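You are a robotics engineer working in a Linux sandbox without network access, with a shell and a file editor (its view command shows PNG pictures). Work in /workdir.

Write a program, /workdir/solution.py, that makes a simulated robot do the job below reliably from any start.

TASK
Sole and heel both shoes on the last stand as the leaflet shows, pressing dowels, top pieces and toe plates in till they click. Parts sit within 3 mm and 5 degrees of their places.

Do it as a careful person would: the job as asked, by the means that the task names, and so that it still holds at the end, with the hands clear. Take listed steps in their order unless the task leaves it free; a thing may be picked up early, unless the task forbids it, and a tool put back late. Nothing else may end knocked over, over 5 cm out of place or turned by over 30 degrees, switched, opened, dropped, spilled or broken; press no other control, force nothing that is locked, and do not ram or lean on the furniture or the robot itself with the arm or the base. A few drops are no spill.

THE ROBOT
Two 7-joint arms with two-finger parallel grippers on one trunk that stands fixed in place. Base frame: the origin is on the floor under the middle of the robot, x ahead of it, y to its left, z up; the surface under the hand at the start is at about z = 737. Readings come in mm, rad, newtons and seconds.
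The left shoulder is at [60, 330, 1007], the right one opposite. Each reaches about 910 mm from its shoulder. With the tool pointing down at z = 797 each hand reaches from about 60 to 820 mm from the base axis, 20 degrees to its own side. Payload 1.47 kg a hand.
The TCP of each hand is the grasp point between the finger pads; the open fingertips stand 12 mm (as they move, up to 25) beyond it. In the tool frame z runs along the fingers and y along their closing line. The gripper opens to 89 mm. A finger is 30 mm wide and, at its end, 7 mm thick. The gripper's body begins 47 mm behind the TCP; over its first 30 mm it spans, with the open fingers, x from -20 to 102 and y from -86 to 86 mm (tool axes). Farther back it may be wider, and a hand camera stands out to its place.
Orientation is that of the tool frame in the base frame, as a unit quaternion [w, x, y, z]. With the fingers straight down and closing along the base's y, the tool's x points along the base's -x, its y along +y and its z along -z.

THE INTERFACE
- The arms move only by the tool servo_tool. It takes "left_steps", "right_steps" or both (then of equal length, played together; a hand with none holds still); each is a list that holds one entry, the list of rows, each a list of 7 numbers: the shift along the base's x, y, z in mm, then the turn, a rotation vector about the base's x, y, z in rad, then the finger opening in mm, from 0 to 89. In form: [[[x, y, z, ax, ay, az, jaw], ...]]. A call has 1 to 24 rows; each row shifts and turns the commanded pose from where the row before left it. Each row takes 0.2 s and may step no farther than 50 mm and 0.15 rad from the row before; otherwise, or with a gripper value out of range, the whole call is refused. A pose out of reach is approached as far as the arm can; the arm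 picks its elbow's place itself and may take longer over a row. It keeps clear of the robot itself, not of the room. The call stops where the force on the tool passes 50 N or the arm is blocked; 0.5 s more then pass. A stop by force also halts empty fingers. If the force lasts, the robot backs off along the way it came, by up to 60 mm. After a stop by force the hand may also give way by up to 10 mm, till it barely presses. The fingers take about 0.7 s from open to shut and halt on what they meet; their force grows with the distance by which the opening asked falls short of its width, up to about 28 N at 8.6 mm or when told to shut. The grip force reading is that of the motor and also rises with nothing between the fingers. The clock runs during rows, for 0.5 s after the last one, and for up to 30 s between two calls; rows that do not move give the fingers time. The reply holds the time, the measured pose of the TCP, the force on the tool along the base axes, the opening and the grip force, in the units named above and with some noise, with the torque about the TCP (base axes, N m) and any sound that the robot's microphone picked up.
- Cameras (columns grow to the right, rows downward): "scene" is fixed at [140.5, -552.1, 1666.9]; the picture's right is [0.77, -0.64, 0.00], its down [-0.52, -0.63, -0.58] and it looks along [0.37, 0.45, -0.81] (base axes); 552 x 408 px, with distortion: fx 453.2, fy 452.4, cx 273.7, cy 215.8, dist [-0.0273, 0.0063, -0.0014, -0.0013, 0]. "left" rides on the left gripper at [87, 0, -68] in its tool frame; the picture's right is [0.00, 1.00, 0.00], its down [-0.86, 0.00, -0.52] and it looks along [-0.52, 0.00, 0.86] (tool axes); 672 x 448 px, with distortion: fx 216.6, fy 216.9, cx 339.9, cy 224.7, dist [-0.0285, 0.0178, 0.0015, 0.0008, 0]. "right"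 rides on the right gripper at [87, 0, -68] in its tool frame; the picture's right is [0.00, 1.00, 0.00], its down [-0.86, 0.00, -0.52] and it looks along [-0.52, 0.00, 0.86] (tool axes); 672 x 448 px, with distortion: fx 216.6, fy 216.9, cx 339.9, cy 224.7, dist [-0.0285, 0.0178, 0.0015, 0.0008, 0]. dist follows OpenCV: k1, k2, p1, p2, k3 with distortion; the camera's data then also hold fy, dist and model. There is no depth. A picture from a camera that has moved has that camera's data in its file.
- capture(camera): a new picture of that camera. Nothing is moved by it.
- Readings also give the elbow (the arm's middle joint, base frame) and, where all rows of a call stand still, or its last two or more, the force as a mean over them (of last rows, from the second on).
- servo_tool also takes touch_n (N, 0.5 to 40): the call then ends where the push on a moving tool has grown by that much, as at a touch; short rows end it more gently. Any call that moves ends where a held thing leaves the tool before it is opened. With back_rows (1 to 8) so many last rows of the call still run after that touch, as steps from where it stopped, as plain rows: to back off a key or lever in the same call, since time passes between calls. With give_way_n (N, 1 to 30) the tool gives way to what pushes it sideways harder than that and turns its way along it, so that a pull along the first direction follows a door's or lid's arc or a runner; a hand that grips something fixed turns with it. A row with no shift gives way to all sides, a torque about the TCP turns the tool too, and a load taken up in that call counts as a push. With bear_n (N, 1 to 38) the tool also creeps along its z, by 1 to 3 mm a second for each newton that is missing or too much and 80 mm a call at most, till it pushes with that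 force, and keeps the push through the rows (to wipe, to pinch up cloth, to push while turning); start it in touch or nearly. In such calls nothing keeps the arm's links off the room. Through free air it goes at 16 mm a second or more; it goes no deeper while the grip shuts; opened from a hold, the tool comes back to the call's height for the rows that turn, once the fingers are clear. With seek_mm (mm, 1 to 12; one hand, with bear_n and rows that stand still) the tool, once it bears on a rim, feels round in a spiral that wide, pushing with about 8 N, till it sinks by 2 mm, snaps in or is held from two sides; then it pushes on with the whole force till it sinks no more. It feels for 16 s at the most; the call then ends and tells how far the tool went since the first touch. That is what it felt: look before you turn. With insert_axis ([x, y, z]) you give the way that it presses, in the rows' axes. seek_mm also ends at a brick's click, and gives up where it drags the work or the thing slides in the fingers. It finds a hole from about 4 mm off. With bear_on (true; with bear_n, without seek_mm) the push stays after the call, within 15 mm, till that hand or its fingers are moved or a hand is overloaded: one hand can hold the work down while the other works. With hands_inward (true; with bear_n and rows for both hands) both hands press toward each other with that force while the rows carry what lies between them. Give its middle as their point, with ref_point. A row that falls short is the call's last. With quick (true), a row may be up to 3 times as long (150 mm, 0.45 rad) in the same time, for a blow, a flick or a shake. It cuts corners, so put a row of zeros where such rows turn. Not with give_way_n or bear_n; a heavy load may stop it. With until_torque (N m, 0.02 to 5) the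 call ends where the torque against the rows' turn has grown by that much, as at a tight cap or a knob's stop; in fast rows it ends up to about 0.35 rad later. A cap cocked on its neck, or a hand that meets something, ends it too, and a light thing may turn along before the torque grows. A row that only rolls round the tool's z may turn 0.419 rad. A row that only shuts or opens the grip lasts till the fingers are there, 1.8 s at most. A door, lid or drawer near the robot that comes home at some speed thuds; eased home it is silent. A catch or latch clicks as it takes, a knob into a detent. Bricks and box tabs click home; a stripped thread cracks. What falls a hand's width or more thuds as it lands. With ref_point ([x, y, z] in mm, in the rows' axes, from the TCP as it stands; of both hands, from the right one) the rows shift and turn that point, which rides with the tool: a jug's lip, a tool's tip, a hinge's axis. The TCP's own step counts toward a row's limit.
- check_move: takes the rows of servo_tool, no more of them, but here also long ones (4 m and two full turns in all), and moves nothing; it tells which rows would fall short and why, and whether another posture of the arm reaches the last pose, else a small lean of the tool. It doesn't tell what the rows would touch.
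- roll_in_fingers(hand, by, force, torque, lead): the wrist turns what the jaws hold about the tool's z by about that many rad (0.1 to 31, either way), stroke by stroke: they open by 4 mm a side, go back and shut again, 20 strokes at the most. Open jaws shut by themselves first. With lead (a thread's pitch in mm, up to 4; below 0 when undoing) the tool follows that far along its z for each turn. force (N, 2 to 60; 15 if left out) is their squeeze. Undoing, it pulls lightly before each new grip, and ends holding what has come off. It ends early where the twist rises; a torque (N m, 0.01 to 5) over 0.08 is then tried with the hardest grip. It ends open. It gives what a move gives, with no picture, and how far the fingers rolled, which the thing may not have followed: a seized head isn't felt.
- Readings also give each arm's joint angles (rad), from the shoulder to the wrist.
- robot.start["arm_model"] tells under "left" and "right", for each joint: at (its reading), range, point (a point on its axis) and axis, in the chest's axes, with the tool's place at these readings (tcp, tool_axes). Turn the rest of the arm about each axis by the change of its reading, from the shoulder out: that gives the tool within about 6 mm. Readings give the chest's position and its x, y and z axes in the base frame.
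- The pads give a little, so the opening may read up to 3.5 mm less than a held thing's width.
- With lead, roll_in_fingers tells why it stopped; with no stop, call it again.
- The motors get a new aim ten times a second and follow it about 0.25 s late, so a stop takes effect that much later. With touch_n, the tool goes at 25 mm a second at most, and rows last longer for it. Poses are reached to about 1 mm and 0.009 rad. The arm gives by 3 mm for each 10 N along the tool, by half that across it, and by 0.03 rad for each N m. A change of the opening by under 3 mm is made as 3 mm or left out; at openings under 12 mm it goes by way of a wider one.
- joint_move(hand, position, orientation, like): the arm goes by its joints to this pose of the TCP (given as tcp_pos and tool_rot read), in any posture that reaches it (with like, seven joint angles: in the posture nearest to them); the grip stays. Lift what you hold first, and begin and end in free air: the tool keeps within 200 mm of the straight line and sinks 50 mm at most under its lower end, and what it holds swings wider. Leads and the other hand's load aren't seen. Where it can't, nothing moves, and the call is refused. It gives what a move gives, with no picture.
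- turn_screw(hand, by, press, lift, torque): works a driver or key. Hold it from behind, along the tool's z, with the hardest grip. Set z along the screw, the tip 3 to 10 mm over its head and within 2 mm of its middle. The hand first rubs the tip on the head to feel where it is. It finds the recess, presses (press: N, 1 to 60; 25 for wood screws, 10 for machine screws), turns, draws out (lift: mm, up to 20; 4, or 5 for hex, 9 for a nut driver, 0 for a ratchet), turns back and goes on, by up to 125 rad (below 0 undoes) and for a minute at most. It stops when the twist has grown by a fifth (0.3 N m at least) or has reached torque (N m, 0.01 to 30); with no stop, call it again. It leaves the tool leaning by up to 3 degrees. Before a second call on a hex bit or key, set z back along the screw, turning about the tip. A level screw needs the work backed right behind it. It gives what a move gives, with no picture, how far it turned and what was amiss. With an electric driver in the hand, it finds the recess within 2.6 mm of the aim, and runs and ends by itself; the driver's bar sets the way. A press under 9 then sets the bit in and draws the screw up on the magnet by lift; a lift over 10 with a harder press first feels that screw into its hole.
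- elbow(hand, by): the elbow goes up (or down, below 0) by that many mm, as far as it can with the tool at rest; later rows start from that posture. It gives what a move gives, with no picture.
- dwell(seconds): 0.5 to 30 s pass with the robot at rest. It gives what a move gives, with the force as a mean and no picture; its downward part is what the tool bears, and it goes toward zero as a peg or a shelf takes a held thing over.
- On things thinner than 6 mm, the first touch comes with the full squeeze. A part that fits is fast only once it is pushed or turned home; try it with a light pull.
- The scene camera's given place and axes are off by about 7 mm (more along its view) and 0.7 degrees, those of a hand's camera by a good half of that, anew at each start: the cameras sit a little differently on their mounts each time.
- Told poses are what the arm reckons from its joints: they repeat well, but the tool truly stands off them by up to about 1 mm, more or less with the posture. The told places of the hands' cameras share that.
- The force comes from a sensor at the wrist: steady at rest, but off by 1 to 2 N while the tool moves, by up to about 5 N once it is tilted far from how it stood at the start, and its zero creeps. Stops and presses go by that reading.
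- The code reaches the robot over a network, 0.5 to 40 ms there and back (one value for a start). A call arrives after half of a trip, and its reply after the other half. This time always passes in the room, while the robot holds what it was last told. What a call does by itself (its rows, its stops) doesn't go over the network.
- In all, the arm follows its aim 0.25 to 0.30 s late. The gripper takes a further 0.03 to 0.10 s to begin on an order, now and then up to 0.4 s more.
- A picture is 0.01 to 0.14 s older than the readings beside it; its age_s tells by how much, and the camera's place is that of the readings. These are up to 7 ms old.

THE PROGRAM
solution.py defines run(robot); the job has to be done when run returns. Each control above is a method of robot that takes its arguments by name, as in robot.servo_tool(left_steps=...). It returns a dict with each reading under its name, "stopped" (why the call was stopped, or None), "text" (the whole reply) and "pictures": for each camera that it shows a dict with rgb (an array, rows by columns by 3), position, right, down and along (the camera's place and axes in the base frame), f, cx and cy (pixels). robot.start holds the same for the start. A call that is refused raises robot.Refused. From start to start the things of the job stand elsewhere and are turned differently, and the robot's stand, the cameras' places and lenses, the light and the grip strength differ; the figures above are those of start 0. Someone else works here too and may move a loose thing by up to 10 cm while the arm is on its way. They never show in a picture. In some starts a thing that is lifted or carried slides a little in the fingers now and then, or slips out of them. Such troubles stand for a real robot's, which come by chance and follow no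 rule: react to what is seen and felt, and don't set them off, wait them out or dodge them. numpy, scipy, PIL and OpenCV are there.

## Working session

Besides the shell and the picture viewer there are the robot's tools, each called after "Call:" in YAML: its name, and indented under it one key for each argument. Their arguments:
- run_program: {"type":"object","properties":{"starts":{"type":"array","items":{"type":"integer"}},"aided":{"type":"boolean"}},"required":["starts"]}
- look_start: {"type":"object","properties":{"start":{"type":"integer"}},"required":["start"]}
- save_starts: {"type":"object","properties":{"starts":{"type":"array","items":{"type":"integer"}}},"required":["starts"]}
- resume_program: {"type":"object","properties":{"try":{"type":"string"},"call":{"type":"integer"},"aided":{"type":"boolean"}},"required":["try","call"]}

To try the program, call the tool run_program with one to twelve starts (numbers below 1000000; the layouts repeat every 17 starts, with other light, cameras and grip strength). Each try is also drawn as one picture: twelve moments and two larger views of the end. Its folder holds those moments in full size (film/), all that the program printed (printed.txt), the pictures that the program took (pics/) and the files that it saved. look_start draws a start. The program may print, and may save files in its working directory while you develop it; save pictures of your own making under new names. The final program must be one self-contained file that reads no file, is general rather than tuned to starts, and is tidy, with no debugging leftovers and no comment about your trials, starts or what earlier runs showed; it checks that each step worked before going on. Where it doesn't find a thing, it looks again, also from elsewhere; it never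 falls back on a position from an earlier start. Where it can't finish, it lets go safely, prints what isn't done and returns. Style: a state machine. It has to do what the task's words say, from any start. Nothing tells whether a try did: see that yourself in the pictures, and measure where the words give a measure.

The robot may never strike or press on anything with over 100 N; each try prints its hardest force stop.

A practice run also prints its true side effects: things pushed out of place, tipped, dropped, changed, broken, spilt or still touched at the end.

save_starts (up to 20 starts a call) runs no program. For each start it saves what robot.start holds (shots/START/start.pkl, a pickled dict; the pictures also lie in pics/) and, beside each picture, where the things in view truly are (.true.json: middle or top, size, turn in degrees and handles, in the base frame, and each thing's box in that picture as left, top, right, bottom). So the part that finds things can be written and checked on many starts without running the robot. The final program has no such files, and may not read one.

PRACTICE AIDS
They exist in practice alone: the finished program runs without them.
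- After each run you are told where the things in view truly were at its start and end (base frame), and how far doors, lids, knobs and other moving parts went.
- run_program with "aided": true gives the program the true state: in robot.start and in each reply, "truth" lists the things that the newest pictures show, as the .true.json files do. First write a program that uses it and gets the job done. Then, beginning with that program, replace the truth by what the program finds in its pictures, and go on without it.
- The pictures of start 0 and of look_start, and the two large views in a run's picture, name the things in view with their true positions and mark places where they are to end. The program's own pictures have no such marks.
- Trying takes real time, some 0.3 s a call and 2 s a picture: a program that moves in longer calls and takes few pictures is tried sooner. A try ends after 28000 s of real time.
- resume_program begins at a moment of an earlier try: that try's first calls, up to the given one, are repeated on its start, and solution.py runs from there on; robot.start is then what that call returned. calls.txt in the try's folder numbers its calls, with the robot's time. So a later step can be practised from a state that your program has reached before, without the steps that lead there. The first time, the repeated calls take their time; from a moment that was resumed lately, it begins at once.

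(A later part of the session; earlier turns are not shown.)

```bash
cd /workdir && cat src/b_shapes.py
```

```text
# ---------------------------------------------------------------- the things of the job
# A shoe's axes: origin in its rear heel hole, x to the toe, z up.  Outlines are those of the
# right-hand shoe, as rows of (x, least y, greatest y); the left-hand shoe is its mirror image.

SOLE_OUTLINE = [
    (-20.6, -3, 3), (-20, -6.6, 6.6), (-19, -9.2, 9.4), (-17, -12.1, 12.2), (-14, -14.7, 14.8),
    (-10, -17, 17.1), (-5, -19.2, 19.3), (0, -20.8, 21), (10, -23.2, 23.5), (20, -24.6, 25.4),
    (30, -25.4, 26.8), (40, -25.4, 27.6), (50, -24.8, 28), (60, -24, 28.1), (70, -23.6, 28.6),
    (80, -24.4, 29.9), (90, -26.5, 31.9), (100, -29.8, 34.7), (110, -33.3, 37.1),
    (120, -36.3, 38.6), (130, -38.1, 39), (140, -38.9, 38.6), (150, -39.1, 37.5),
    (160, -38.8, 36.2), (170, -37.6, 33.9), (180, -35.7, 30.7), (190, -33.1, 26.8),
    (200, -29.9, 22.2), (210, -25.8, 16.5), (216, -22.5, 12.1), (220, -19.3, 8.3),
    (222, -16.7, 5.5), (223.5, -13.7, 1.7), (224.4, -8.5, -3)]
CORK_OUTLINE = [
    (130.9, -22.5, 22.8), (132, -24.2, 24.7), (133, -25.1, 25.5), (135, -25.7, 26.2),
    (140, -26.2, 26), (147, -26.4, 25.4), (154, -26.4, 24.4), (161, -26, 23.2), (168, -25.2, 21.4),
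    (175, -23.9, 19.3), (182, -22, 16.5), (188, -20.3, 14.1), (191, -19, 12.5), (192, -18.1, 11.6),
    (193, -16, 9.5)]
HEEL_OUTLINE = [(x, -y, y) for x, y in [
    (-18.1, 1.5), (-17.5, 5), (-16, 9), (-14, 12.1), (-11, 15.2), (-7, 17.8), (-2, 19.8), (4, 21.6),
    (12, 23.3), (20, 24.6), (28, 25.7), (36, 26.5), (43, 27), (45, 26.5), (46, 25)]]
PLATE_OUTLINE = [(x, -y, y) for x, y in [
    (-9.4, 20), (-7, 20), (-3, 19.7), (-1, 19.3), (1, 18.6), (3, 17.4), (5, 15.8), (7, 13.6),
    (8.6, 11.3), (10.1, 8.2), (11.1, 4.8), (11.5, 1.5)]]
DOWEL_HOLES = (0.0, 30.0)
TOE_HOLE = (209.0, -4.1)
WAIST = (51.0, 125.0)                     # the shoe rises between these two x
RISE = 15.0
SLOPE = np.degrees(np.arctan2(RISE, WAIST[1] - WAIST[0]))
SHOE_SPACING = 120.0
SHOE_HEIGHT = 124.5                       # heel seat over the bench
RAIL_HEIGHT = 18.0
MIRROR = {"right": 1, "left": -1}

# Colours are (warmth, greenness, brightness) against the bench's: see tone_of.  The rarity tells
# how sure it is that nothing round a thing has its colour; sheens are its colours in glare and shade.
Colour = namedtuple("Colour", "middle spread rarity sheens", defaults=[0.6, ()])
# A grip: the point between the pads, the closing line's yaw and the face's pitch there, the
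# width, how far the fingertips reach below that point, and how unwelcome the grip is.
Grip = namedtuple("Grip", "at yaw pitch width bite cost")


def rise(x):
    return np.interp(x, WAIST, (0.0, RISE))


def outline(rows, mirror=1, shift=0.0):
    """The smooth, counter-clockwise loop through rows of (x, least y, greatest y)."""
    rows = np.array(rows, float)
    x = np.interp(np.arange(0, len(rows) - 0.9, 1 / 3), np.arange(len(rows)), rows[:, 0])
    y = PchipInterpolator(rows[:, 0], rows[:, 1:])(x)
    loop = np.r_[np.c_[x, y[:, 0]], np.c_[x, y[:, 1]][::-1]]
    return (loop * [1, mirror] + [0, shift])[::mirror]


def rectangle(x0, x1, y0, y1):
    return np.array([[x0, y0], [x1, y0], [x1, y1], [x0, y1]], float)


def circle(x, y, radius, count=24):
    angle = np.linspace(0, 2 * np.pi, count, endpoint=False)
    return np.c_[x + radius * np.cos(angle), y + radius * np.sin(angle)]


def along_loop(loop, step, least, carried=None):
    """Evenly spaced points of a loop (or of values carried along it) and its outward normals."""
    sides = np.roll(loop, -1, 0) - loop
    lengths = norm(sides) + 1e-9
    ends = np.cumsum(lengths)
    count = int(max(least, ends[-1] / step))
    at = (np.arange(count) + 0.5) * ends[-1] / count
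    i = np.searchsorted(ends, at)
    share = ((at - ends[i]) / lengths[i] + 1)[:, None]
    values = loop if carried is None else carried
    points = values[i] + share * (np.roll(values, -1, 0)[i] - values[i])
    return points, unit(np.c_[sides[i, 1], -sides[i, 0]])


def grown(loop, by):
    points, normals = along_loop(loop, 1.0, 12)
    return points + by * normals


def sole_boxes(pose, mirror, depth):
    """Boxes round a sole, or round a shoe's welt, piece by piece from heel to toe."""
    loop, boxes = outline(SOLE_OUTLINE, mirror), []
    cuts = (-21, WAIST[0], 88, 105, WAIST[1], 180, 195, 205, 213, 219, 224)
    for a, b in zip(cuts, cuts[1:]):
        y = loop[(loop[:, 0] >= a) & (loop[:, 0] <= b), 1]
        slope = np.degrees(np.arctan2(rise(b) - rise(a), b - a))
        boxes.append(box(pose @ frame(a, 0, rise(a), pitch=-slope), (0, y.min(), 0), (b - a, y.max(), -depth)))
    return boxes


class Shape:
    """What is known of a thing's form and colour, in its own axes.

    twins are the turns that leave it as it is; rests are the pitches at which it can lie.
    """

    def __init__(self, name, cloud, thick, colour, grips, rests, twins):
        self.name, self.cloud, self.thick, self.colour, self.grips = name, cloud, thick, colour, grips
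        self.rests, self.twins = rests, twins or [frame()]
        self.low, self.high = cloud.min(0), cloud.max(0)
        self.middle = (self.low + self.high) / 2
        self.radius = norm(cloud - self.middle).max()
        self.overturn = frame(z=-thick, roll=180)

    def centre(self, pose):
        return apply(pose, self.middle)

    def boxes(self, pose):
        return [box(pose, self.low, self.high)]

    def wall(self, view, pose):
        """The way from the face that a view shows to the other."""
        return -self.thick * UP * np.sign(apply(inverse(pose), view.pose[:3, 3])[2])

    def lying(self, spot, yaw, pitch):
        """The pose in which the part touches a level spot."""
        attitude = frame(pitch=pitch)
        heights = apply(attitude, self.cloud)[:, 2]
        foot = self.cloud[heights < heights.min() + 0.1].mean(0)
        return spot @ frame(yaw=yaw) @ frame(*(foot - self.middle)[:2]) @ attitude @ frame(*-foot)

    def twin_near(self, pose, other):
        return max((pose @ twin for twin in self.twins), key=lambda p: np.sum(p[:3, :3] * other[:3, :3]))

    def apart(self, pose, other):
        """How far any point of the thing has to go, at most, from one pose to the other."""
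        return norm(apply(self.twin_near(pose, other) - other, self.cloud)).max()


class Sheet(Shape):
    """A sheet, known by the edges of its upper face; bent is the mirror of the shoe that it follows."""

    section = frame()

    def __init__(self, name, loops, holes, thick, colour, grips=(), rests=(0,), twins=None, bent=0, step=2.0):
        self.loops, self.holes, self.bent = loops, holes, bent
        samples = [along_loop(loop, step, 10) for loop in loops + [h[::-1] for h in holes]]
        flat, normal = (np.concatenate(s) for s in zip(*samples))
        self.rim = self.lifted(flat)
        self.ahead = self.lifted(flat + 0.2 * np.c_[-normal[:, 1], normal[:, 0]])
        self.inner = self.core = self.lifted(flat - 2.5 * normal)
        super().__init__(name, np.r_[self.rim, self.rim - thick * UP], thick, colour, grips, rests, twins)

    def lifted(self, xy):
        return np.c_[xy, abs(self.bent) * rise(xy[:, 0])]

    def boxes(self, pose):
        return sole_boxes(pose, self.bent, self.thick) if self.bent else super().boxes(pose)

    def walls(self):
        """Point sets whose hulls cover the edges that the thing shows, but for those of its pockets."""
        loops = self.loops + [hole for hole in self.holes if np.ptp(hole[:, 0]) < 20]
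        edges = [self.lifted(along_loop(loop, 4, 10)[0]) for loop in loops]
        return np.concatenate([np.stack([np.roll(edge, k, 0) - z * UP for k in (0, 1) for z in (0, self.thick)], 1)
                               for edge in edges])

    def skeleton(self):
        """A few points round the thing's widest section, from its middle, and their outward normals."""
        flat, normal = along_loop(self.loops[0], np.inf, 24)
        return self.lifted(flat) - self.thick / 2 * UP - self.middle, normal @ self.section[:3, :2].T

    def contour(self, view, pose):
        """The rim's points, their outward normals in the picture, and how wide the wall shows there."""
        wall = self.wall(view, pose)
        points = np.array([self.rim, self.ahead, self.inner, self.rim + wall]) - wall.clip(0)
        rim, ahead, inner, foot = view.project(apply(pose, points))
        normal = unit(ahead - rim)[:, ::-1] * [1, -1]
        normal *= np.sign(((rim - inner) * normal).sum(1))[:, None]
        return points[0], normal, np.clip(((foot - rim) * normal).sum(1), 0, 20)


class Solid(Shape):
    """A small convex body, known by its silhouette."""

    section = frame(pitch=90)

    def __init__(self, name, layers, colour, grips, rests, twins=None, peg=0.0):
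        self.corners = np.concatenate([np.c_[loop, np.full(len(loop), z)] for loop, z in layers])
        self.core = np.c_[self.corners[:, :2], self.corners[:, 2].clip(-4, 4)]    # never inside a hole
        self.inner = 0.5 * (self.corners + self.corners.mean(0))
        cloud = np.r_[[(self.corners[:, 2].min() - peg) * UP], self.corners]
        super().__init__(name, cloud, np.ptp(self.corners[:, 2]), colour, grips, rests, twins)
        self.middle = (self.corners.min(0) + self.corners.max(0)) / 2

    def walls(self):
        return self.corners[None]

    def skeleton(self):
        flat = along_loop(rectangle(self.low[2], self.high[2], self.low[1], self.high[1]), np.inf, 24)
        return flat @ self.section[:3, :2].T

    def contour(self, view, pose):
        seen = view.project(apply(pose, self.corners))
        hull = cv2.convexHull(seen.astype(np.float32), returnPoints=False)[:, 0]
        points, normal = along_loop(seen[hull], np.inf, 64, self.corners[hull])
        return points, normal, np.zeros(len(points))


def shoes_shape(places):
    """The bare undersides of the shoes at these places: pairs of mirror and y."""
    loops, holes = [], []
    for mirror, y in places:
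        loops.append(grown(outline(SOLE_OUTLINE, mirror, y), -0.15))
        holes += [circle(x, y, 4.05) for x in DOWEL_HOLES]
        holes += [circle(TOE_HOLE[0], y + mirror * TOE_HOLE[1], 2.8),
                  rectangle(53.1, 120.9, y - 8.25, y + 8.25),
                  grown(outline(CORK_OUTLINE, mirror, y), 0.65)]
    return Sheet("shoes", loops, holes, 4.0, Colour((0.78, -0.03, 0.1), (0.2, 0.12, 0.8)),
                 bent=places[0][0], step=2.0 * len(places))


def sole_shape(mirror):
    holes = HEEL_HOLES + [circle(TOE_HOLE[0], mirror * TOE_HOLE[1], 2.9)]
    grips = [Grip((68, mirror * 2.7, rise(68)), 90, -SLOPE, 54.5, 5.6, 0),
             Grip((36, mirror * 1.0, 0), 90, 0, 53.0, 5.6, 25),
             Grip((138, 0, RISE), 90, 0, 77.8, 5.6, 30),
             Grip((120, mirror * 0.4, RISE), 90, 0, 77.3, 5.6, 50),
             Grip((156, mirror * -0.5, RISE), 90, 0, 77.3, 5.6, 50)]
    return Sheet("sole", [grown(outline(SOLE_OUTLINE, mirror), 0.1)], holes, 5.0,
                 Colour((0.63, 0.08, 0.4), (0.15, 0.1, 0.7)), grips, (0, 180), bent=mirror, step=3.0)


def cork_shape(mirror):
    grips = [Grip((162, mirror * -3.0, 0), 0, 0, 62.2, 4.6, 0),
             Grip((147, mirror * -0.5, 0), 90, 0, 52.0, 4.6, 25)]
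    return Sheet("cork filler", [outline(CORK_OUTLINE, mirror)], [], 4.0,
                 Colour((0.78, 0.07, 0.15), (0.16, 0.1, 0.7)), grips, (0, 180))


HEEL_HOLES = [circle(x, 0, 4.2) for x in DOWEL_HOLES]
HEEL_GRIPS = [Grip((14, 0, 0), 0, 0, 64.0, 6.0, 0), Grip((36, 0, 0), 90, 0, 53.5, 6.0, 35)]
STAND = shoes_shape([(mirror, -mirror * SHOE_SPACING / 2) for mirror in MIRROR.values()])
SHOES = {side: shoes_shape([(mirror, 0.0)]) for side, mirror in MIRROR.items()}
SOLES = {side: sole_shape(mirror) for side, mirror in MIRROR.items()}
CORKS = {side: cork_shape(mirror) for side, mirror in MIRROR.items()}
SHANK = Sheet("shank", [rectangle(-33.0, 33.0, -7.0, 7.0)], [], 3.5,
              Colour((-0.04, -0.07, 0.2), (0.14, 0.09, 1.2)),
              [Grip((0, 0, 0), 90, 0, 14.5, 3.8, 0), Grip((16, 0, 0), 90, 0, 14.5, 3.8, 30)],
              twins=[frame(), frame(yaw=180)])
DARK_LIFT = Sheet("dark lift", [outline(HEEL_OUTLINE)], HEEL_HOLES, 6.0,
                  Colour((0.55, -0.2, -0.4), (0.24, 0.11, 0.7)), HEEL_GRIPS)
PALE_LIFT = Sheet("pale lift", [outline(HEEL_OUTLINE)], HEEL_HOLES, 6.0,
                  Colour((0.36, 0.09, 0.6), (0.15, 0.1, 0.7)), HEEL_GRIPS)
TOP_PIECE = Sheet("top piece", [outline(HEEL_OUTLINE)], [], 9.0,
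                  Colour((-0.03, -0.08, -0.55), (0.13, 0.08, 0.7)), HEEL_GRIPS, (0, 180))
DOWEL = Solid("dowel", [(circle(0, 0, r), z) for r, z in ((2.6, 20), (4, 18.5), (4, -18.5), (2.6, -20))],
              Colour((0.52, 0.06, 0.1), (0.22, 0.13, 0.9)),
              [Grip((0, 0, 20), 90, 0, 8.0, 16.0, 0), Grip((4, 0, 12), 90, 90, 8.0, 8.3, 20)],
              (0, 90, 180, 270),
              [frame(yaw=yaw, roll=roll) for yaw in range(0, 360, 30) for roll in (0, 180)])
BRASS = Colour((1.2, 0.62, 0.1), (0.6, 0.36, 1.5), 1.0,
               [Colour((0.5, 0.38, 0.8), (0.25, 0.14, 0.6)), Colour((0.12, 0.05, 1.1), (0.2, 0.2, 0.45)),
                Colour((1.35, 0.8, -1.4), (0.6, 0.42, 0.8))])
TOE_PLATE = Solid("toe plate", [(outline(PLATE_OUTLINE), z) for z in (0, -4)], BRASS,
                  [Grip((-5, 0, 0), 90, 0, 40.0, 6.0, 5), Grip((1, 0, 0), 0, 0, 20.9, 6.0, 0)],
                  (0, 49, -53, 90, -90, 180), peg=12.0)
# Grips for a part of which only one end can be reached, or that lies with its pin up.
END_GRIPS = {SHANK: [Grip((x, 0, 0), 90, 0, 14.5, 3.8, x) for x in (28, 39)],
             DOWEL: [Grip((4, 0, z), 90, 90, 8.0, 8.3, z) for z in (0, 21, 28)],
             TOE_PLATE: [Grip((-5, 0, 0), 90, 0, 40.0, 4.2, 10),
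                         *(Grip((0, 0, -12), yaw, 0, 5.0, 9.0, 20) for yaw in range(0, 180, 45))]}
# The stand is bolted down in a corner.  From its foot: the bench, two walls, the end of the bench
# where the polish is kept, and the stand's plate with its bolts and flanges.
BOLTS = grid((-10, 109), (-95, 95))
ROOM_BLOCKS = [((-200, -1000, 0), (800, 1000, -200)),
               ((-600, 642, -200), (800, 1000, 1000)), ((494, -1000, -200), (800, 1000, 1000)),
               ((-70, -596, 0), (280, -1000, 32)), ((-90, -660, 0), (50, -1000, 130)),
               ((-22, -109, 0), (120, 109, 10)), ((26, -85, 0), (54, 85, 16)), ((15, -75, 0), (65, 75, 16)),
               *(((x - 6, y - 6, 0), (x + 6, y + 6, 15)) for x, y in BOLTS)]
# A shoe's upper and its post: x from, x to, half the width, depth under the heel seat.
SHOE_BLOCKS = [(-22, 140, 26, 52), (-16, 100, 18, 80), (140, 190, 24, 34), (26, 58, 16, 120)]
# The right-hand mat, its rests and its holders: x from, x to, y from, y to, height over the bench.
MAT_BLOCKS = [(-155, 155, -155, 155, 8), (-105, -65, 96, 120, 18), (30, 90, 93, 123, 33),
              (-132, 132, -5, 21, 18), (-132, 28, -93, -67, 18), (-91, -83, -152, -132, 18),
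              (-47, -39, -152, -132, 18), (17, 83, -150, -130, 23), (88, 106, -89, -71, 22)]
FOOT = Sheet("foot", [rectangle(-22, 120, -109, 109)], [circle(x, y, 6) for x, y in BOLTS], 10.0, None, step=10.0)
MAT = Sheet("mat", [rectangle(-155, 155, -155, 155)], [], 8.0,
            Colour((-0.3, 0.01, -0.2), (0.13, 0.08, 0.9)), step=10.0)
LEAFLET = Sheet("leaflet", [rectangle(0, 315, -210, 210)], [], 0.0,
                Colour((0.03, -0.09, 0.85), (0.15, 0.1, 0.4)), step=10.0)
LEAFLET_LEAN = -60.0


def mat_places(side):
    """The shapes that a mat is made for, each with its pose there."""
    places = [(SHANK, -65.7, -142.5, 21.5), (CORKS[side], -159.7, -79, 22), (DOWEL, 27.5, -140, 30),
              (DOWEL, 72.5, -140, 30), (SOLES[side], -102.3, 108, 23), (DARK_LIFT, -115.3, 8, 24),
              (DARK_LIFT, -15.2, 8, 24), (PALE_LIFT, 85, 8, 24), (TOP_PIECE, -115.3, -80, 27)]
    return [(shape, frame(x, MIRROR[side] * y, z)) for shape, x, y, z in places]
```

```bash
cd /workdir && cat src/c_vision.py
```

```text
# ---------------------------------------------------------------- seeing

Sighting = namedtuple("Sighting", "pose quality seen")
COMPASS = circle(0, 0, 1, 16)
CHANCE = np.random.default_rng(0)


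def tone_of(rgb):
    log = np.log(np.maximum(rgb, 0) + 6.0)
    red, green, blue = log[..., 0], log[..., 1], log[..., 2]
    return np.stack([red - blue, 2 * green - red - blue, (red + green + blue) / 3], -1)


def bench_tone(rgb):
    """The tone of the grey-green bench and walls, which fill most of a wide view."""
    tone = tone_of(cv2.blur(rgb, (3, 3))[:380:3, ::3].astype(np.float32)).reshape(-1, 3)
    level = np.median(tone[:, 2])
    grey = (abs(tone[:, 0]) < 0.3) & (tone[:, 1] > 0) & (abs(tone[:, 2] - level) < 0.6)
    return np.median(tone[grey] if grey.any() else tone, 0)


def likeness(tone, colour):
    off = (tone - np.float32(colour.middle)) / np.float32(colour.spread)
    like = 1 / (1 + (off * off).sum(-1) ** 2)
    return np.max([like] + [likeness(tone, sheen) for sheen in colour.sheens], 0)


def sample(image, uv, method=cv2.INTER_LINEAR):
    uv = np.clip(uv, -50, 2000).astype(np.float32)
    if uv.ndim == 2:
        return cv2.remap(image, uv[None], None, method)[0]
    return cv2.remap(image, uv, None, method)


def tip_reach(opening):
    """How far the fingertips stand beyond the TCP; the fingers swing on 55 mm links."""
    return np.sqrt(55.0 ** 2 - (opening / 2 - 8.94) ** 2) - 29.7


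def finger_blocks(opening):
    """Point sets, in the tool's axes, whose hulls cover the gripper in its own camera."""
    half, tip = opening / 2, tip_reach(opening)
    blocks = [grid((-38, 38), (-55, 55), (-78, -90))]
    for side in (-1, 1):
        pad = np.r_[grid((-15, 15), (half, half + 7.5), (tip,)),
                    grid((-15, 15), (half, half + 11), (tip - 18, tip - 40))]
        links = np.r_[grid((-17, 17), (half + 2, half + 16), (tip - 39,)),
                      grid((-17, 17), (half + 40,), (tip - 58,)),
                      grid((-17, 17), (10, 60), (-80,))]
        blocks += [pad * [1, side, 1], links * [1, side, 1]]
    return blocks


class View:
    """A picture from a hand camera; fix is the camera's true pose in its told one."""

    def __init__(self, picture, fix, grey, tool, opening, obstacles=None):
        self.rgb = np.ascontiguousarray(picture["rgb"], np.float32)
        self.tone = tone_of(cv2.GaussianBlur(self.rgb, (0, 0), 0.7)) - grey
        axes = np.column_stack([picture[k] for k in ("right", "down", "along")])
        self.told = pose_of(Rotation.from_matrix(axes).as_matrix(), picture["position"])
        self.pose = self.told @ fix
        self.focal = np.array([picture["f"], picture.get("fy", picture["f"])])
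        self.middle = np.array([picture["cx"], picture["cy"]])
        self.lens = np.array(picture.get("dist", np.zeros(5)), float)
        self.tool, self.obstacles = tool, obstacles
        self.clear = np.ones(self.rgb.shape[:2], np.float32)
        self.hide([apply(tool, block) for block in finger_blocks(opening)])

    def project(self, points):
        local = (points - self.pose[:3, 3]) @ self.pose[:3, :3]
        depth = np.maximum(local[..., 2], 1.0)
        x, y = local[..., 0] / depth, local[..., 1] / depth
        r = np.minimum(x * x + y * y, 5.0)
        k1, k2, p1, p2, k3 = self.lens
        gain = 1 + r * (k1 + r * (k2 + r * k3)) + 2 * np.clip(p1 * y + p2 * x, -0.02, 0.02)
        return np.stack([x * gain + p2 * r, y * gain + p1 * r], -1) * self.focal + self.middle

    def rays(self, uv):
        plain = (uv - self.middle) / self.focal
        plain = cv2.undistortPoints(plain.reshape(-1, 1, 2), np.eye(3), self.lens).reshape(plain.shape)
        return unit(plain @ self.pose[:3, :2].T + self.pose[:3, 2])

    def shows(self, points):
        """Which of the points are in the picture and hidden by nothing."""
        shown = sample(self.clear, self.project(points)) > 0.9
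        return shown & (self.obstacles.free_share(self.pose[:3, 3], points) == 1) if self.obstacles else shown

    def scale(self, point):
        """Pixels to the mm at a point."""
        return self.focal[0] / max((point - self.pose[:3, 3]) @ self.pose[:3, 2], 40.0)

    def hide(self, blocks):
        """Mark as unseen whatever lies behind the hulls of these point sets."""
        for points in blocks:
            points = points[(points - self.pose[:3, 3]) @ self.pose[:3, 2] > 8]
            if len(points) > 2:
                hull = cv2.convexHull(self.project(points).round().astype(np.int32))
                cv2.fillConvexPoly(self.clear, hull, 0)
                cv2.polylines(self.clear, [hull], True, 0, 2)


def find_edges(view, shape, pose, reach):
    """Look along the contour's normals, reach pixels each way, for the edge of the shape.

    Gives the contour's points, where they were found, their normals, their weights (nought where
    no edge shows) and which of them are in sight.  Where a wall shows, the edge may be its foot.
    """
    points, normal, wall = shape.contour(view, pose)
    at = view.project(apply(pose, points))
    steps = np.arange(-reach - 2, reach + wall.max() + 2.01, 0.5)
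    lines = at[:, None] + steps[:, None] * normal[:, None]
    aside = normal[:, None, ::-1] * [0.8, -0.8]
    rgb = sum(sample(view.rgb, lines + k * aside, cv2.INTER_CUBIC) for k in (-1, 0, 1)) / 3
    inner = view.project(apply(pose, shape.inner))
    tones = sample(view.tone, inner)
    own = (likeness(tones, shape.colour) > 0.3) & (sample(view.clear, inner) > 0.9)
    colour = shape.colour
    if isinstance(shape, Sheet) and own.sum() > 8:
        colour = Colour(np.median(tones[own], 0), np.array(colour.spread) * [1, 1, 0.8])
    like = likeness(sample(view.tone, lines), colour)
    slope = norm(rgb[:, 4:] - rgb[:, :-4])
    before, peak, after = slope[:, 1:-3], slope[:, 2:-2], slope[:, 3:-1]
    score = like[:, :-8] * (1 - shape.colour.rarity * like[:, 8:]) * peak / (peak + 20)
    score *= (peak >= before) & (peak >= after) & (peak > 7)
    steps = steps[4:-4]
    off = np.minimum(abs(steps), abs(steps - wall[:, None])) / reach
    score *= off <= 1
    best = np.arange(len(at)), np.argmax(score * np.exp(-0.7 * off ** 2), 1)
    bend = np.maximum(2 * peak[best] - before[best] - after[best], 1e-3)
    offset = steps[best[1]] + np.clip(0.25 * (after[best] - before[best]) / bend, -0.3, 0.3)
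    found = at + offset[:, None] * normal
    in_sight = view.shows(apply(pose, points)) & (sample(view.clear, at + 2 * normal) > 0.9)
    weight = np.clip((score[best] - 0.04) / 0.12, 0, 1) * (sample(view.clear, found) > 0.9)
    weight *= in_sight * np.where(wall > 0.5, 0.4, 1.0)
    down_wall = np.where(wall < 2, 0.5 * (wall > 0), offset > wall / 2)
    return points + np.outer(down_wall, shape.wall(view, pose)), found, normal, weight, in_sight


def edge_slopes(view, points, normal):
    """How fast points move along their normals in the picture as they move in space."""
    at = view.project(points)
    moved = view.project(points + 0.1 * np.eye(3)[:, None])
    return at, 10 * ((moved - at) * normal).sum(2).T


def fit(shape, views, guess, slack, reach=3.0, axes=np.eye(3)):
    """Fit a shape's pose to the edges in the views, starting up to reach mm off.

    slack tells how far the pose may be from the guess: three shifts and three turns, along the
    columns of axes.  The last view is taken as exact; the others may each be a little off.
    """
    size = 7 + 3 * (len(views) - 1)
    stiffness = 1 / np.r_[slack, 0.25, [0.4] * (size - 7)] ** 2
    state, pose, start = np.zeros(size), guess, shape.centre(guess)
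    for share in (1.0, 0.7, 0.45, 0.25, 0.0, 0.0):
        rows, misses, weights, widths, sights = [], [], [], [], []
        for i, view in enumerate(reversed(views)):
            own = slice(4 + 3 * i, 7 + 3 * i)
            placed = shifted(pose, state[own]) if i else pose
            pixels = np.clip(np.round(share * reach * view.scale(start)), 2, 24)
            points, found, normal, weight, in_sight = find_edges(view, shape, placed, pixels)
            points = apply(placed, points)
            at, slopes = edge_slopes(view, points, normal)
            row = np.zeros((len(points), size))
            row[:, :3] = slopes @ axes
            row[:, 3:6] = np.radians(np.cross(points - shape.centre(placed), slopes)) @ axes
            row[:, 6] = 1
            if i:
                row[:, own] = slopes
            rows.append(row)
            misses.append(((found - at) * normal).sum(1) - state[6])
            weights.append(weight)
            widths.append(np.full(len(points), 0.3 * pixels))
            sights.append(in_sight)
        rows, misses, weights, widths, sights = map(
            np.concatenate, (rows, misses, weights, widths, sights))
        step = np.zeros(size)
        for _ in range(4):
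            trust = weights / (1 + ((misses - rows @ step) / widths) ** 2) / np.maximum(widths, 0.8) ** 2
            step = np.linalg.solve(rows.T @ (rows * trust[:, None]) + np.diag(stiffness),
                                   rows.T @ (trust * misses) - stiffness * state)
        state += step
        pose = shifted(turned(pose, axes @ step[3:6], shape.centre(pose)), axes @ step[:3])
    if shape is DOWEL:                    # its spin doesn't show
        pose = shifted(turned(guess, swing(guess[:3, 2], pose[:3, 2]), start), shape.centre(pose) - start)
    hits = np.minimum(weights / 0.3, 1) / (1 + ((misses - rows @ step) / 0.9) ** 4)
    return Sighting(pose, hits.sum() / (sights.sum() + 3), sights.mean())


def surest(sightings):
    """The first of the sightings that is about as good as the best, if there are any."""
    sightings = list(sightings)
    return next((s for s in sightings if all(s.quality > other.quality - 0.015 for other in sightings)), None)


def fit_held(shape, view, tool, held, bite, squash):
    """A part's pose in the tool's axes: as it was gripped, or else sunk in the fingers, or else slid anyhow."""
    pose = tool @ np.diag([1, squash, 1, 1]) @ held
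    axes, level = tool[:3, :3], frame(yaw=yaw_of(tool @ frame(yaw=90)))[:3, :3]
    firm = fit(shape, [view], pose, [0.15, 0.05, 0.15, 0.2, 0.2, 0.6], 1.5, axes)
    sunk = surest(fit(shape, [view], shifted(pose, -depth * UP), [0.1, 0.15, 1.5, 1, 0.2, 0.6], 3, level)
                  for depth in (1, 3, 5))
    slid = surest(fit(shape, [view], shifted(pose, axes @ shift), [4, 0.3, 1.5, 1, 6, 3], 7, axes)
                  for shift in ((0, 0, 0), (0, 0, 3), (-5, 0, 2), (5, 0, 2)))
    if shape.centre(sunk.pose)[2] < shape.centre(pose)[2] - 0.75 * bite:
        sunk = slid
    best = max(sunk.quality, slid.quality)
    seen = firm if firm.quality > best - 0.12 else sunk if sunk.quality > best - 0.06 else slid
    return seen._replace(pose=inverse(tool) @ seen.pose @ inverse(pose) @ tool @ held)


def pin_shows(view, face):
    """Whether a toe plate's grey pin stands on the face that has this pose; None where one can't tell."""
    pin, brass = (sample(view.tone, view.project(apply(face, points)))[:, 0]
                  for points in (grid((-1.5, 0, 1.5), (-1.5, 0, 1.5), (2,)), grid((-4, 0, 4), (-10, 10), (0,))))
    return pin.min() < 0.65 * np.median(brass) if np.median(brass) > 0.7 else None


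def holes_show(view, face):
    """Whether a top piece's two dark holes lie in the face that has this pose."""
    middles = np.concatenate([grid(x + np.arange(-3, 4), np.arange(-3, 4), (0,)) for x in DOWEL_HOLES])
    rings = (middles[:, None] + radius * COMPASS @ np.eye(2, 3) for radius in (2, 7))
    inside, outside = (sample(view.tone, view.project(apply(face, ring)))[..., 2] for ring in rings)
    return (np.percentile(outside, 25, 1) - inside.mean(1)).reshape(2, -1).max(1).min() > 0.18


def way_up(shape, views, pose):
    """The pose, or the same turned over, by the marks that a part has on its underside."""
    face = pose if apply(inverse(pose), views[-1].pose[:3, 3])[2] > 0 else pose @ shape.overturn
    facing = [view for view in views if angle_between(apply(inverse(face), view.pose[:3, 3]), UP) < 60]
    if shape is TOP_PIECE and facing:
        return face @ shape.overturn if any(holes_show(view, face) for view in facing) else face
    pins = [pin_shows(view, face) for view in facing if shape is TOE_PLATE and tilt_of(face) < 75]
    return face if False in pins else face @ shape.overturn if True in pins else pose


def fit_resting(shape, views, guess, reach):
    """Fit a loose part; it is taken to rest on something level unless the views say otherwise."""
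    seen = fit(shape, views, guess, [6, 6, 6, 6, 6, 8], reach)
    tilt, hinge = tilt_of(seen.pose), unit(np.cross(UP, seen.pose[:3, 2]))
    rest = abs(min(shape.rests, key=lambda pitch: tilt_of(seen.pose @ frame(pitch=-pitch))))
    doubt = 0.02 if isinstance(shape, Sheet) else 0.2 if abs(rest - tilt) < 14 else 0.1
    if abs(rest - tilt) < 30:
        resting = fit(shape, views, turned(seen.pose, (rest - tilt) * hinge, shape.centre(seen.pose)),
                      [6, 6, 6, 0.15, 8 if rest % 180 else 0.15, 8], 2,
                      np.column_stack([hinge, np.cross(UP, hinge), UP]))
        if resting.quality > seen.quality - doubt:
            seen = resting
    return seen._replace(pose=way_up(shape, views, seen.pose))


def leaflet_guess(views, level):
    """The pose in which the leaflet, leaning back on the bench, best covers what is white."""
    spots = grid(np.arange(300, 1200, 20), np.arange(-700, 701, 20), (level + 5,))
    rim, normal = along_loop(LEAFLET.loops[0], 45, 0)
    fields = [cv2.blur((likeness(view.tone, LEAFLET.colour) - 0.3) * view.clear, (7, 7)) for view in views]
    choices = []
    for yaw in range(-70, 71, 5):
        pose, score = frame(yaw=yaw, pitch=LEAFLET_LEAN), 0
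        for (view, field), way in itertools.product(zip(views, fields), (-1, 1)):
            points = apply(pose, np.c_[rim + way * 18 * normal, np.zeros(len(rim))])
            score = score - way * sample(field, view.project(spots[:, None] + points)).sum(1)
        choices.append((score.max(), shifted(pose, spots[score.argmax()])))
    return max(choices, key=lambda choice: choice[0])[1]


def sheet_guesses(shape, view, plane, radius, yaws, count):
    """The best places for a sheet's upper face in a plane, within radius of its origin."""
    cell = max(1.0, shape.radius / 40, radius / 130)
    half = int(shape.radius / cell) + 5
    span = int(radius / cell) + half
    y, x = np.mgrid[-span:span + 1, -span:span + 1] * cell
    uv = view.project(apply(plane, np.dstack([x, y, 0 * x])))
    field = sample((likeness(view.tone, shape.colour) - 0.5) * view.clear, uv)
    scores = []
    for yaw in yaws:
        spin = turn_matrix([0, 0, yaw])[:2, :2]
        mask = np.zeros((2 * half + 1,) * 2, np.uint8)
        for loops, value in ((shape.loops, 1), (shape.holes, 0)):
            for loop in loops:
                corners = ((loop - shape.middle[:2]) @ spin.T / cell + half) * 16
                cv2.fillPoly(mask, [corners.round().astype(np.int32)], value, shift=4)
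        ring = cv2.dilate(mask, np.ones((7, 7), np.uint8)) - mask
        band = mask - cv2.erode(mask, None, iterations=int(20 / cell))
        template = np.float32(band / band.sum() - ring / ring.sum())
        scores.append(cv2.matchTemplate(field, template, cv2.TM_CCORR))
    which, score = np.argmax(scores, 0), np.max(scores, 0)
    guesses = []
    while len(guesses) < count and score.max() > 0.12:
        row, column = np.unravel_index(np.argmax(score), score.shape)
        x, y = (np.array([column, row]) - span + half) * cell
        middle = frame(*-shape.middle - shape.thick / 2 * UP)
        guesses.append(plane @ frame(x, y, 0, yaws[which[row, column]]) @ middle)
        cv2.circle(score, (int(column), int(row)), int((10 + shape.radius / 8) / cell), 0, -1)
    return guesses


def patches(shape, view):
    """Where the lines of sight through the patches of the shape's colour and size meet the bench."""
    mask = np.uint8((likeness(view.tone, shape.colour._replace(sheens=())) > 0.4) & (view.clear > 0))
    _, _, stats, middles = cv2.connectedComponentsWithStats(mask)
    eye, points = view.pose[:3, 3], []
    for area, middle in zip(stats[1:, cv2.CC_STAT_AREA], middles[1:]):
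        if area >= 10:
            way = 800 * view.rays(middle)
            share = view.obstacles.free_share(eye, (eye + way)[None])[0]
            if 0.05 < share < 1 and 35 < area / view.scale(eye + share * way) ** 2 < 1500:
                points.append(eye + share * way)
    return points


def solid_spots(shape, views):
    """Where a solid may be: where its patches meet in the two views, or just over the bench."""
    eyes = np.array([view.pose[:3, 3] for view in views])
    points = [patches(shape, view) for view in views]
    spots = []
    for pair in itertools.product(*points):
        rays = unit(np.array(pair) - eyes)
        lengths = np.linalg.lstsq(rays.T * [1, -1], eyes[1] - eyes[0], rcond=None)[0]
        ends = eyes + lengths[:, None] * rays
        if norm(ends[0] - ends[1]) < 6 and 0 < (ends - pair)[:, 2].max() < 50:
            spots.append(ends.mean(0))
    for eye, hits in zip(eyes, points):
        for point, height in itertools.product(hits, (6, 14)):
            spot = point + (eye - point) * height / max(eye[2] - point[2], 50)
            if all(norm(spot - other) > 4 for other in spots):
                spots.append(spot)
    return spots


def cover(shape, views, pose):
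    """How well a solid at this pose covers a patch of its colour, and no more."""
    score = 0.0
    for view in views:
        points, normal, _ = shape.contour(view, pose)
        at = view.project(apply(pose, points))
        inside, outside = likeness(sample(view.tone, np.stack([at - 1.5 * normal, at + 2 * normal])),
                                   shape.colour)
        shown = view.shows(apply(pose, points))
        score += ((inside - outside) * shown).sum() / (shown.sum() + 3)
    return score / len(views)


def solid_guesses(shape, views, spot):
    """The likeliest poses of a solid round a spot, one for each way in which it can rest."""
    choices = [[frame(*spot - sunk * UP) for sunk in (0, 5, 10)] if shape is DOWEL and not pitch else
               [frame(*spot, yaw, pitch) @ frame(*-shape.middle) for yaw in range(0, 360, 15)]
               for pitch in shape.rests if pitch < 180]
    best = [max(poses, key=lambda pose: cover(shape, views, pose)) for poses in choices]
    return [pose for pose in best if cover(shape, views, pose) > 0.15]


class Traces:
    """The edges in a view that have a shape's colour on one side and that no known thing explains."""

    def __init__(self, shape, view, known, obstacles):
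        self.view = view = copy.deepcopy(view)
        eye, size = view.pose[:3, 3], view.clear.shape
        for part in known:
            walls = apply(part.pose, part.shape.walls())
            view.hide(walls[obstacles.free_share(eye, walls[:, 0] + UP) == 1])
        self.clear = cv2.erode(view.clear, None, borderValue=0)
        ways = 800 * view.rays(np.mgrid[1.5:size[1]:4, 1.5:size[0]:4].T)
        shares = [obstacles.free_share(eye, eye + row) for row in ways]
        self.depth = 800 * cv2.resize(np.array(shares), size[::-1], interpolation=cv2.INTER_NEAREST)
        y, x = np.mgrid[-5:6, -5:6]
        like, steps, insides = np.sqrt(likeness(view.tone, shape.colour)), [], []
        for cos, sin in COMPASS:
            across, along = x * cos + y * sin, y * cos - x * sin
            kernel = across * np.exp(-across ** 2 / 1.6 - along ** 2 / 14)
            steps.append(norm(cv2.filter2D(view.rgb, -1, 2 * kernel / abs(kernel).sum())))
            insides.append(np.roll(like, (round(2 * sin), round(2 * cos)), (0, 1)))
        steps = np.maximum(steps - np.roll(steps, 4, 0) - 2, 0)
        self.edges = insides * steps / (steps + 8) * self.clear
        self.fields = {width: np.array([cv2.GaussianBlur(cv2.dilate(edges, np.ones((width, width))), (0, 0), width / 3)
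                                        for edges in self.edges]) for width in (3, 5)}

    def draw(self, count):
        """Some of the edges, by chance: points near where their lines of sight end, and outward ways."""
        weights = self.edges.max(0).ravel().astype(float) ** 4 + 1e-12
        row, column = np.unravel_index(CHANCE.choice(weights.size, count, p=weights / weights.sum()), self.clear.shape)
        ways = self.view.rays(np.c_[column, row])
        outward = self.view.rays(np.c_[column, row] + COMPASS[self.edges[:, row, column].argmax(0)]) - ways
        far = self.depth[row, column] - CHANCE.normal(6, 10, count)
        return self.view.pose[:3, 3] + far[:, None] * ways, unit(outward)

    def support(self, points, normal, width=3):
        """How well the edges bear out contours, given by their points and their normals in the picture."""
        column, row = self.view.project(points).round().clip(0, np.subtract(self.clear.shape[::-1], 1)).astype(int).T
        way = np.round(np.arctan2(*normal.T[::-1]) * 8 / np.pi).astype(int)
        shown = self.clear[row, column] * (norm(points - self.view.pose[:3, 3]).T < self.depth[row, column] + 14)
        return (self.fields[width][way, row, column] * shown).mean(0) / (0.75 * shown.mean(0) + 0.25)


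def traced_guesses(shape, traces, near, radius):
    """The likeliest poses of a part in any attitude: chance guesses, bettered by chance steps."""

    def scores(turns, middles, width):
        points, inner = (loop @ turns.swapaxes(1, 2) + middles[:, None] for loop in (rim, rim - normals))
        total = 0
        for trace in traces:
            at = trace.view.project(points)
            normal = (np.roll(at, 1, 1) - np.roll(at, -1, 1))[..., ::-1] * [1, -1]
            normal *= np.sign(((at - trace.view.project(inner)) * normal).sum(2, keepdims=True))
            facing = abs(((turns @ shape.section[:3, 2]) * unit(middles - trace.view.pose[:3, 3])).sum(1))
            total = total + trace.support(points, normal, width) * np.minimum(facing + 0.4, 1)
        return total

    rim, normals = shape.skeleton()
    points, outward = (np.concatenate(drawn) for drawn in zip(*(trace.draw(40000) for trace in traces)))
    remoteness = norm((points - near)[:, :2]).clip(radius) + CHANCE.random(len(points))
    chosen = CHANCE.permutation(np.argsort(remoteness)[:20000])
    count = len(chosen)
    pitches = CHANCE.choice(np.intersect1d(shape.rests, (0, 180)), count)
    rests = Rotation.from_euler("yz", np.c_[pitches, CHANCE.uniform(0, 360, count)], degrees=True)
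    leans = Rotation.from_rotvec(CHANCE.normal(0, (1, 1, 0), (count, 3))
                                 * CHANCE.choice((0, 0, 0.2, 0.5, 1.2), (count, 1)))
    turns = (leans * rests).as_matrix() @ shape.section[:3, :3].T
    fitting = (outward[chosen, None] @ turns)[:, 0] @ normals.T + CHANCE.uniform(0, 0.05, (count, len(rim)))
    middles = points[chosen] - (turns @ rim[fitting.argmax(1), :, None])[..., 0]
    score = scores(turns, middles, 5)
    for kept, stride, width in [(300, 4, 5), (200, 3, 5), (100, 2, 5),
                                (60, 2, 3), (60, 1.5, 3), (60, 1, 3), (60, 0.6, 3)]:
        best = np.argsort(-score)[:kept].repeat(4200 // kept)
        steps = CHANCE.normal(0, stride, (4200, 7)) * np.tile(np.linspace(0, 1, 4200 // kept), kept)[:, None]
        turns = Rotation.from_rotvec(steps[:, :3] * [2.5, 2.5, 1] / shape.radius).as_matrix() @ turns[best]
        middles = middles[best] + steps[:, 3:6] + 2 * steps[:, 6:] * unit(middles[best] - traces[0].view.pose[:3, 3])
        score = scores(turns, middles, width)
        best = score.reshape(kept, -1).argmax(1) + np.arange(0, 4200, 4200 // kept)
        turns, middles, score = turns[best], middles[best], score[best]
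    guesses = []
    for i in np.argsort(-score):
        guess = pose_of(turns[i], middles[i]) @ frame(*-shape.middle)
        if all(shape.apart(guess, other) > 12 for other in guesses):
            guesses.append(guess)
    return guesses[:5]


def calibrate(edges, fix, stand, touch):
    """The camera's fix and the stand's pose that agree best with all the views of the stand.

    edges are the views, each with the stand's edges as found in it; touch is the heel seat's
    height as felt, or None.
    """

    def unpack(x):
        return fix @ pose_of(turn_matrix(x[3:6]), x[:3]), stand @ frame(*x[6:10])

    def misses(x):
        new_fix, new_stand = unpack(x)
        parts = []
        for (view, (points, found, normal, weight, _)), error in zip(edges, x[10:].reshape(-1, 6)):
            view.pose = view.told @ new_fix @ pose_of(turn_matrix(error[3:]), error[:3])
            parts.append(((view.project(apply(new_stand, points)) - found) * normal).sum(1) * weight)
        beliefs = np.r_[new_fix[:3, 3] / 7, turn_vector(new_fix) / 0.5,
                        (x[10:].reshape(-1, 6) / [0.3, 0.3, 0.3, 0.1, 0.1, 0.1]).ravel(),
                        0.0 if touch is None else (new_stand[2, 3] - touch) / 0.15]
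        return np.concatenate(parts), beliefs

    x = np.zeros(10 + 6 * len(edges))
    for _ in range(5):
        seen, beliefs = misses(x)
        now = np.r_[seen, beliefs]
        slopes = np.stack([np.concatenate(misses(x + 0.01 * e)) - now for e in np.eye(len(x))], 1) * 100
        width = max(0.5, 2 * np.median(abs(seen[seen != 0])))
        trust = np.r_[2 / (1 + (seen / width) ** 2), np.ones(len(beliefs))]
        x -= np.linalg.solve(slopes.T @ (slopes * trust[:, None]), slopes.T @ (trust * now))
    return unpack(x)
```

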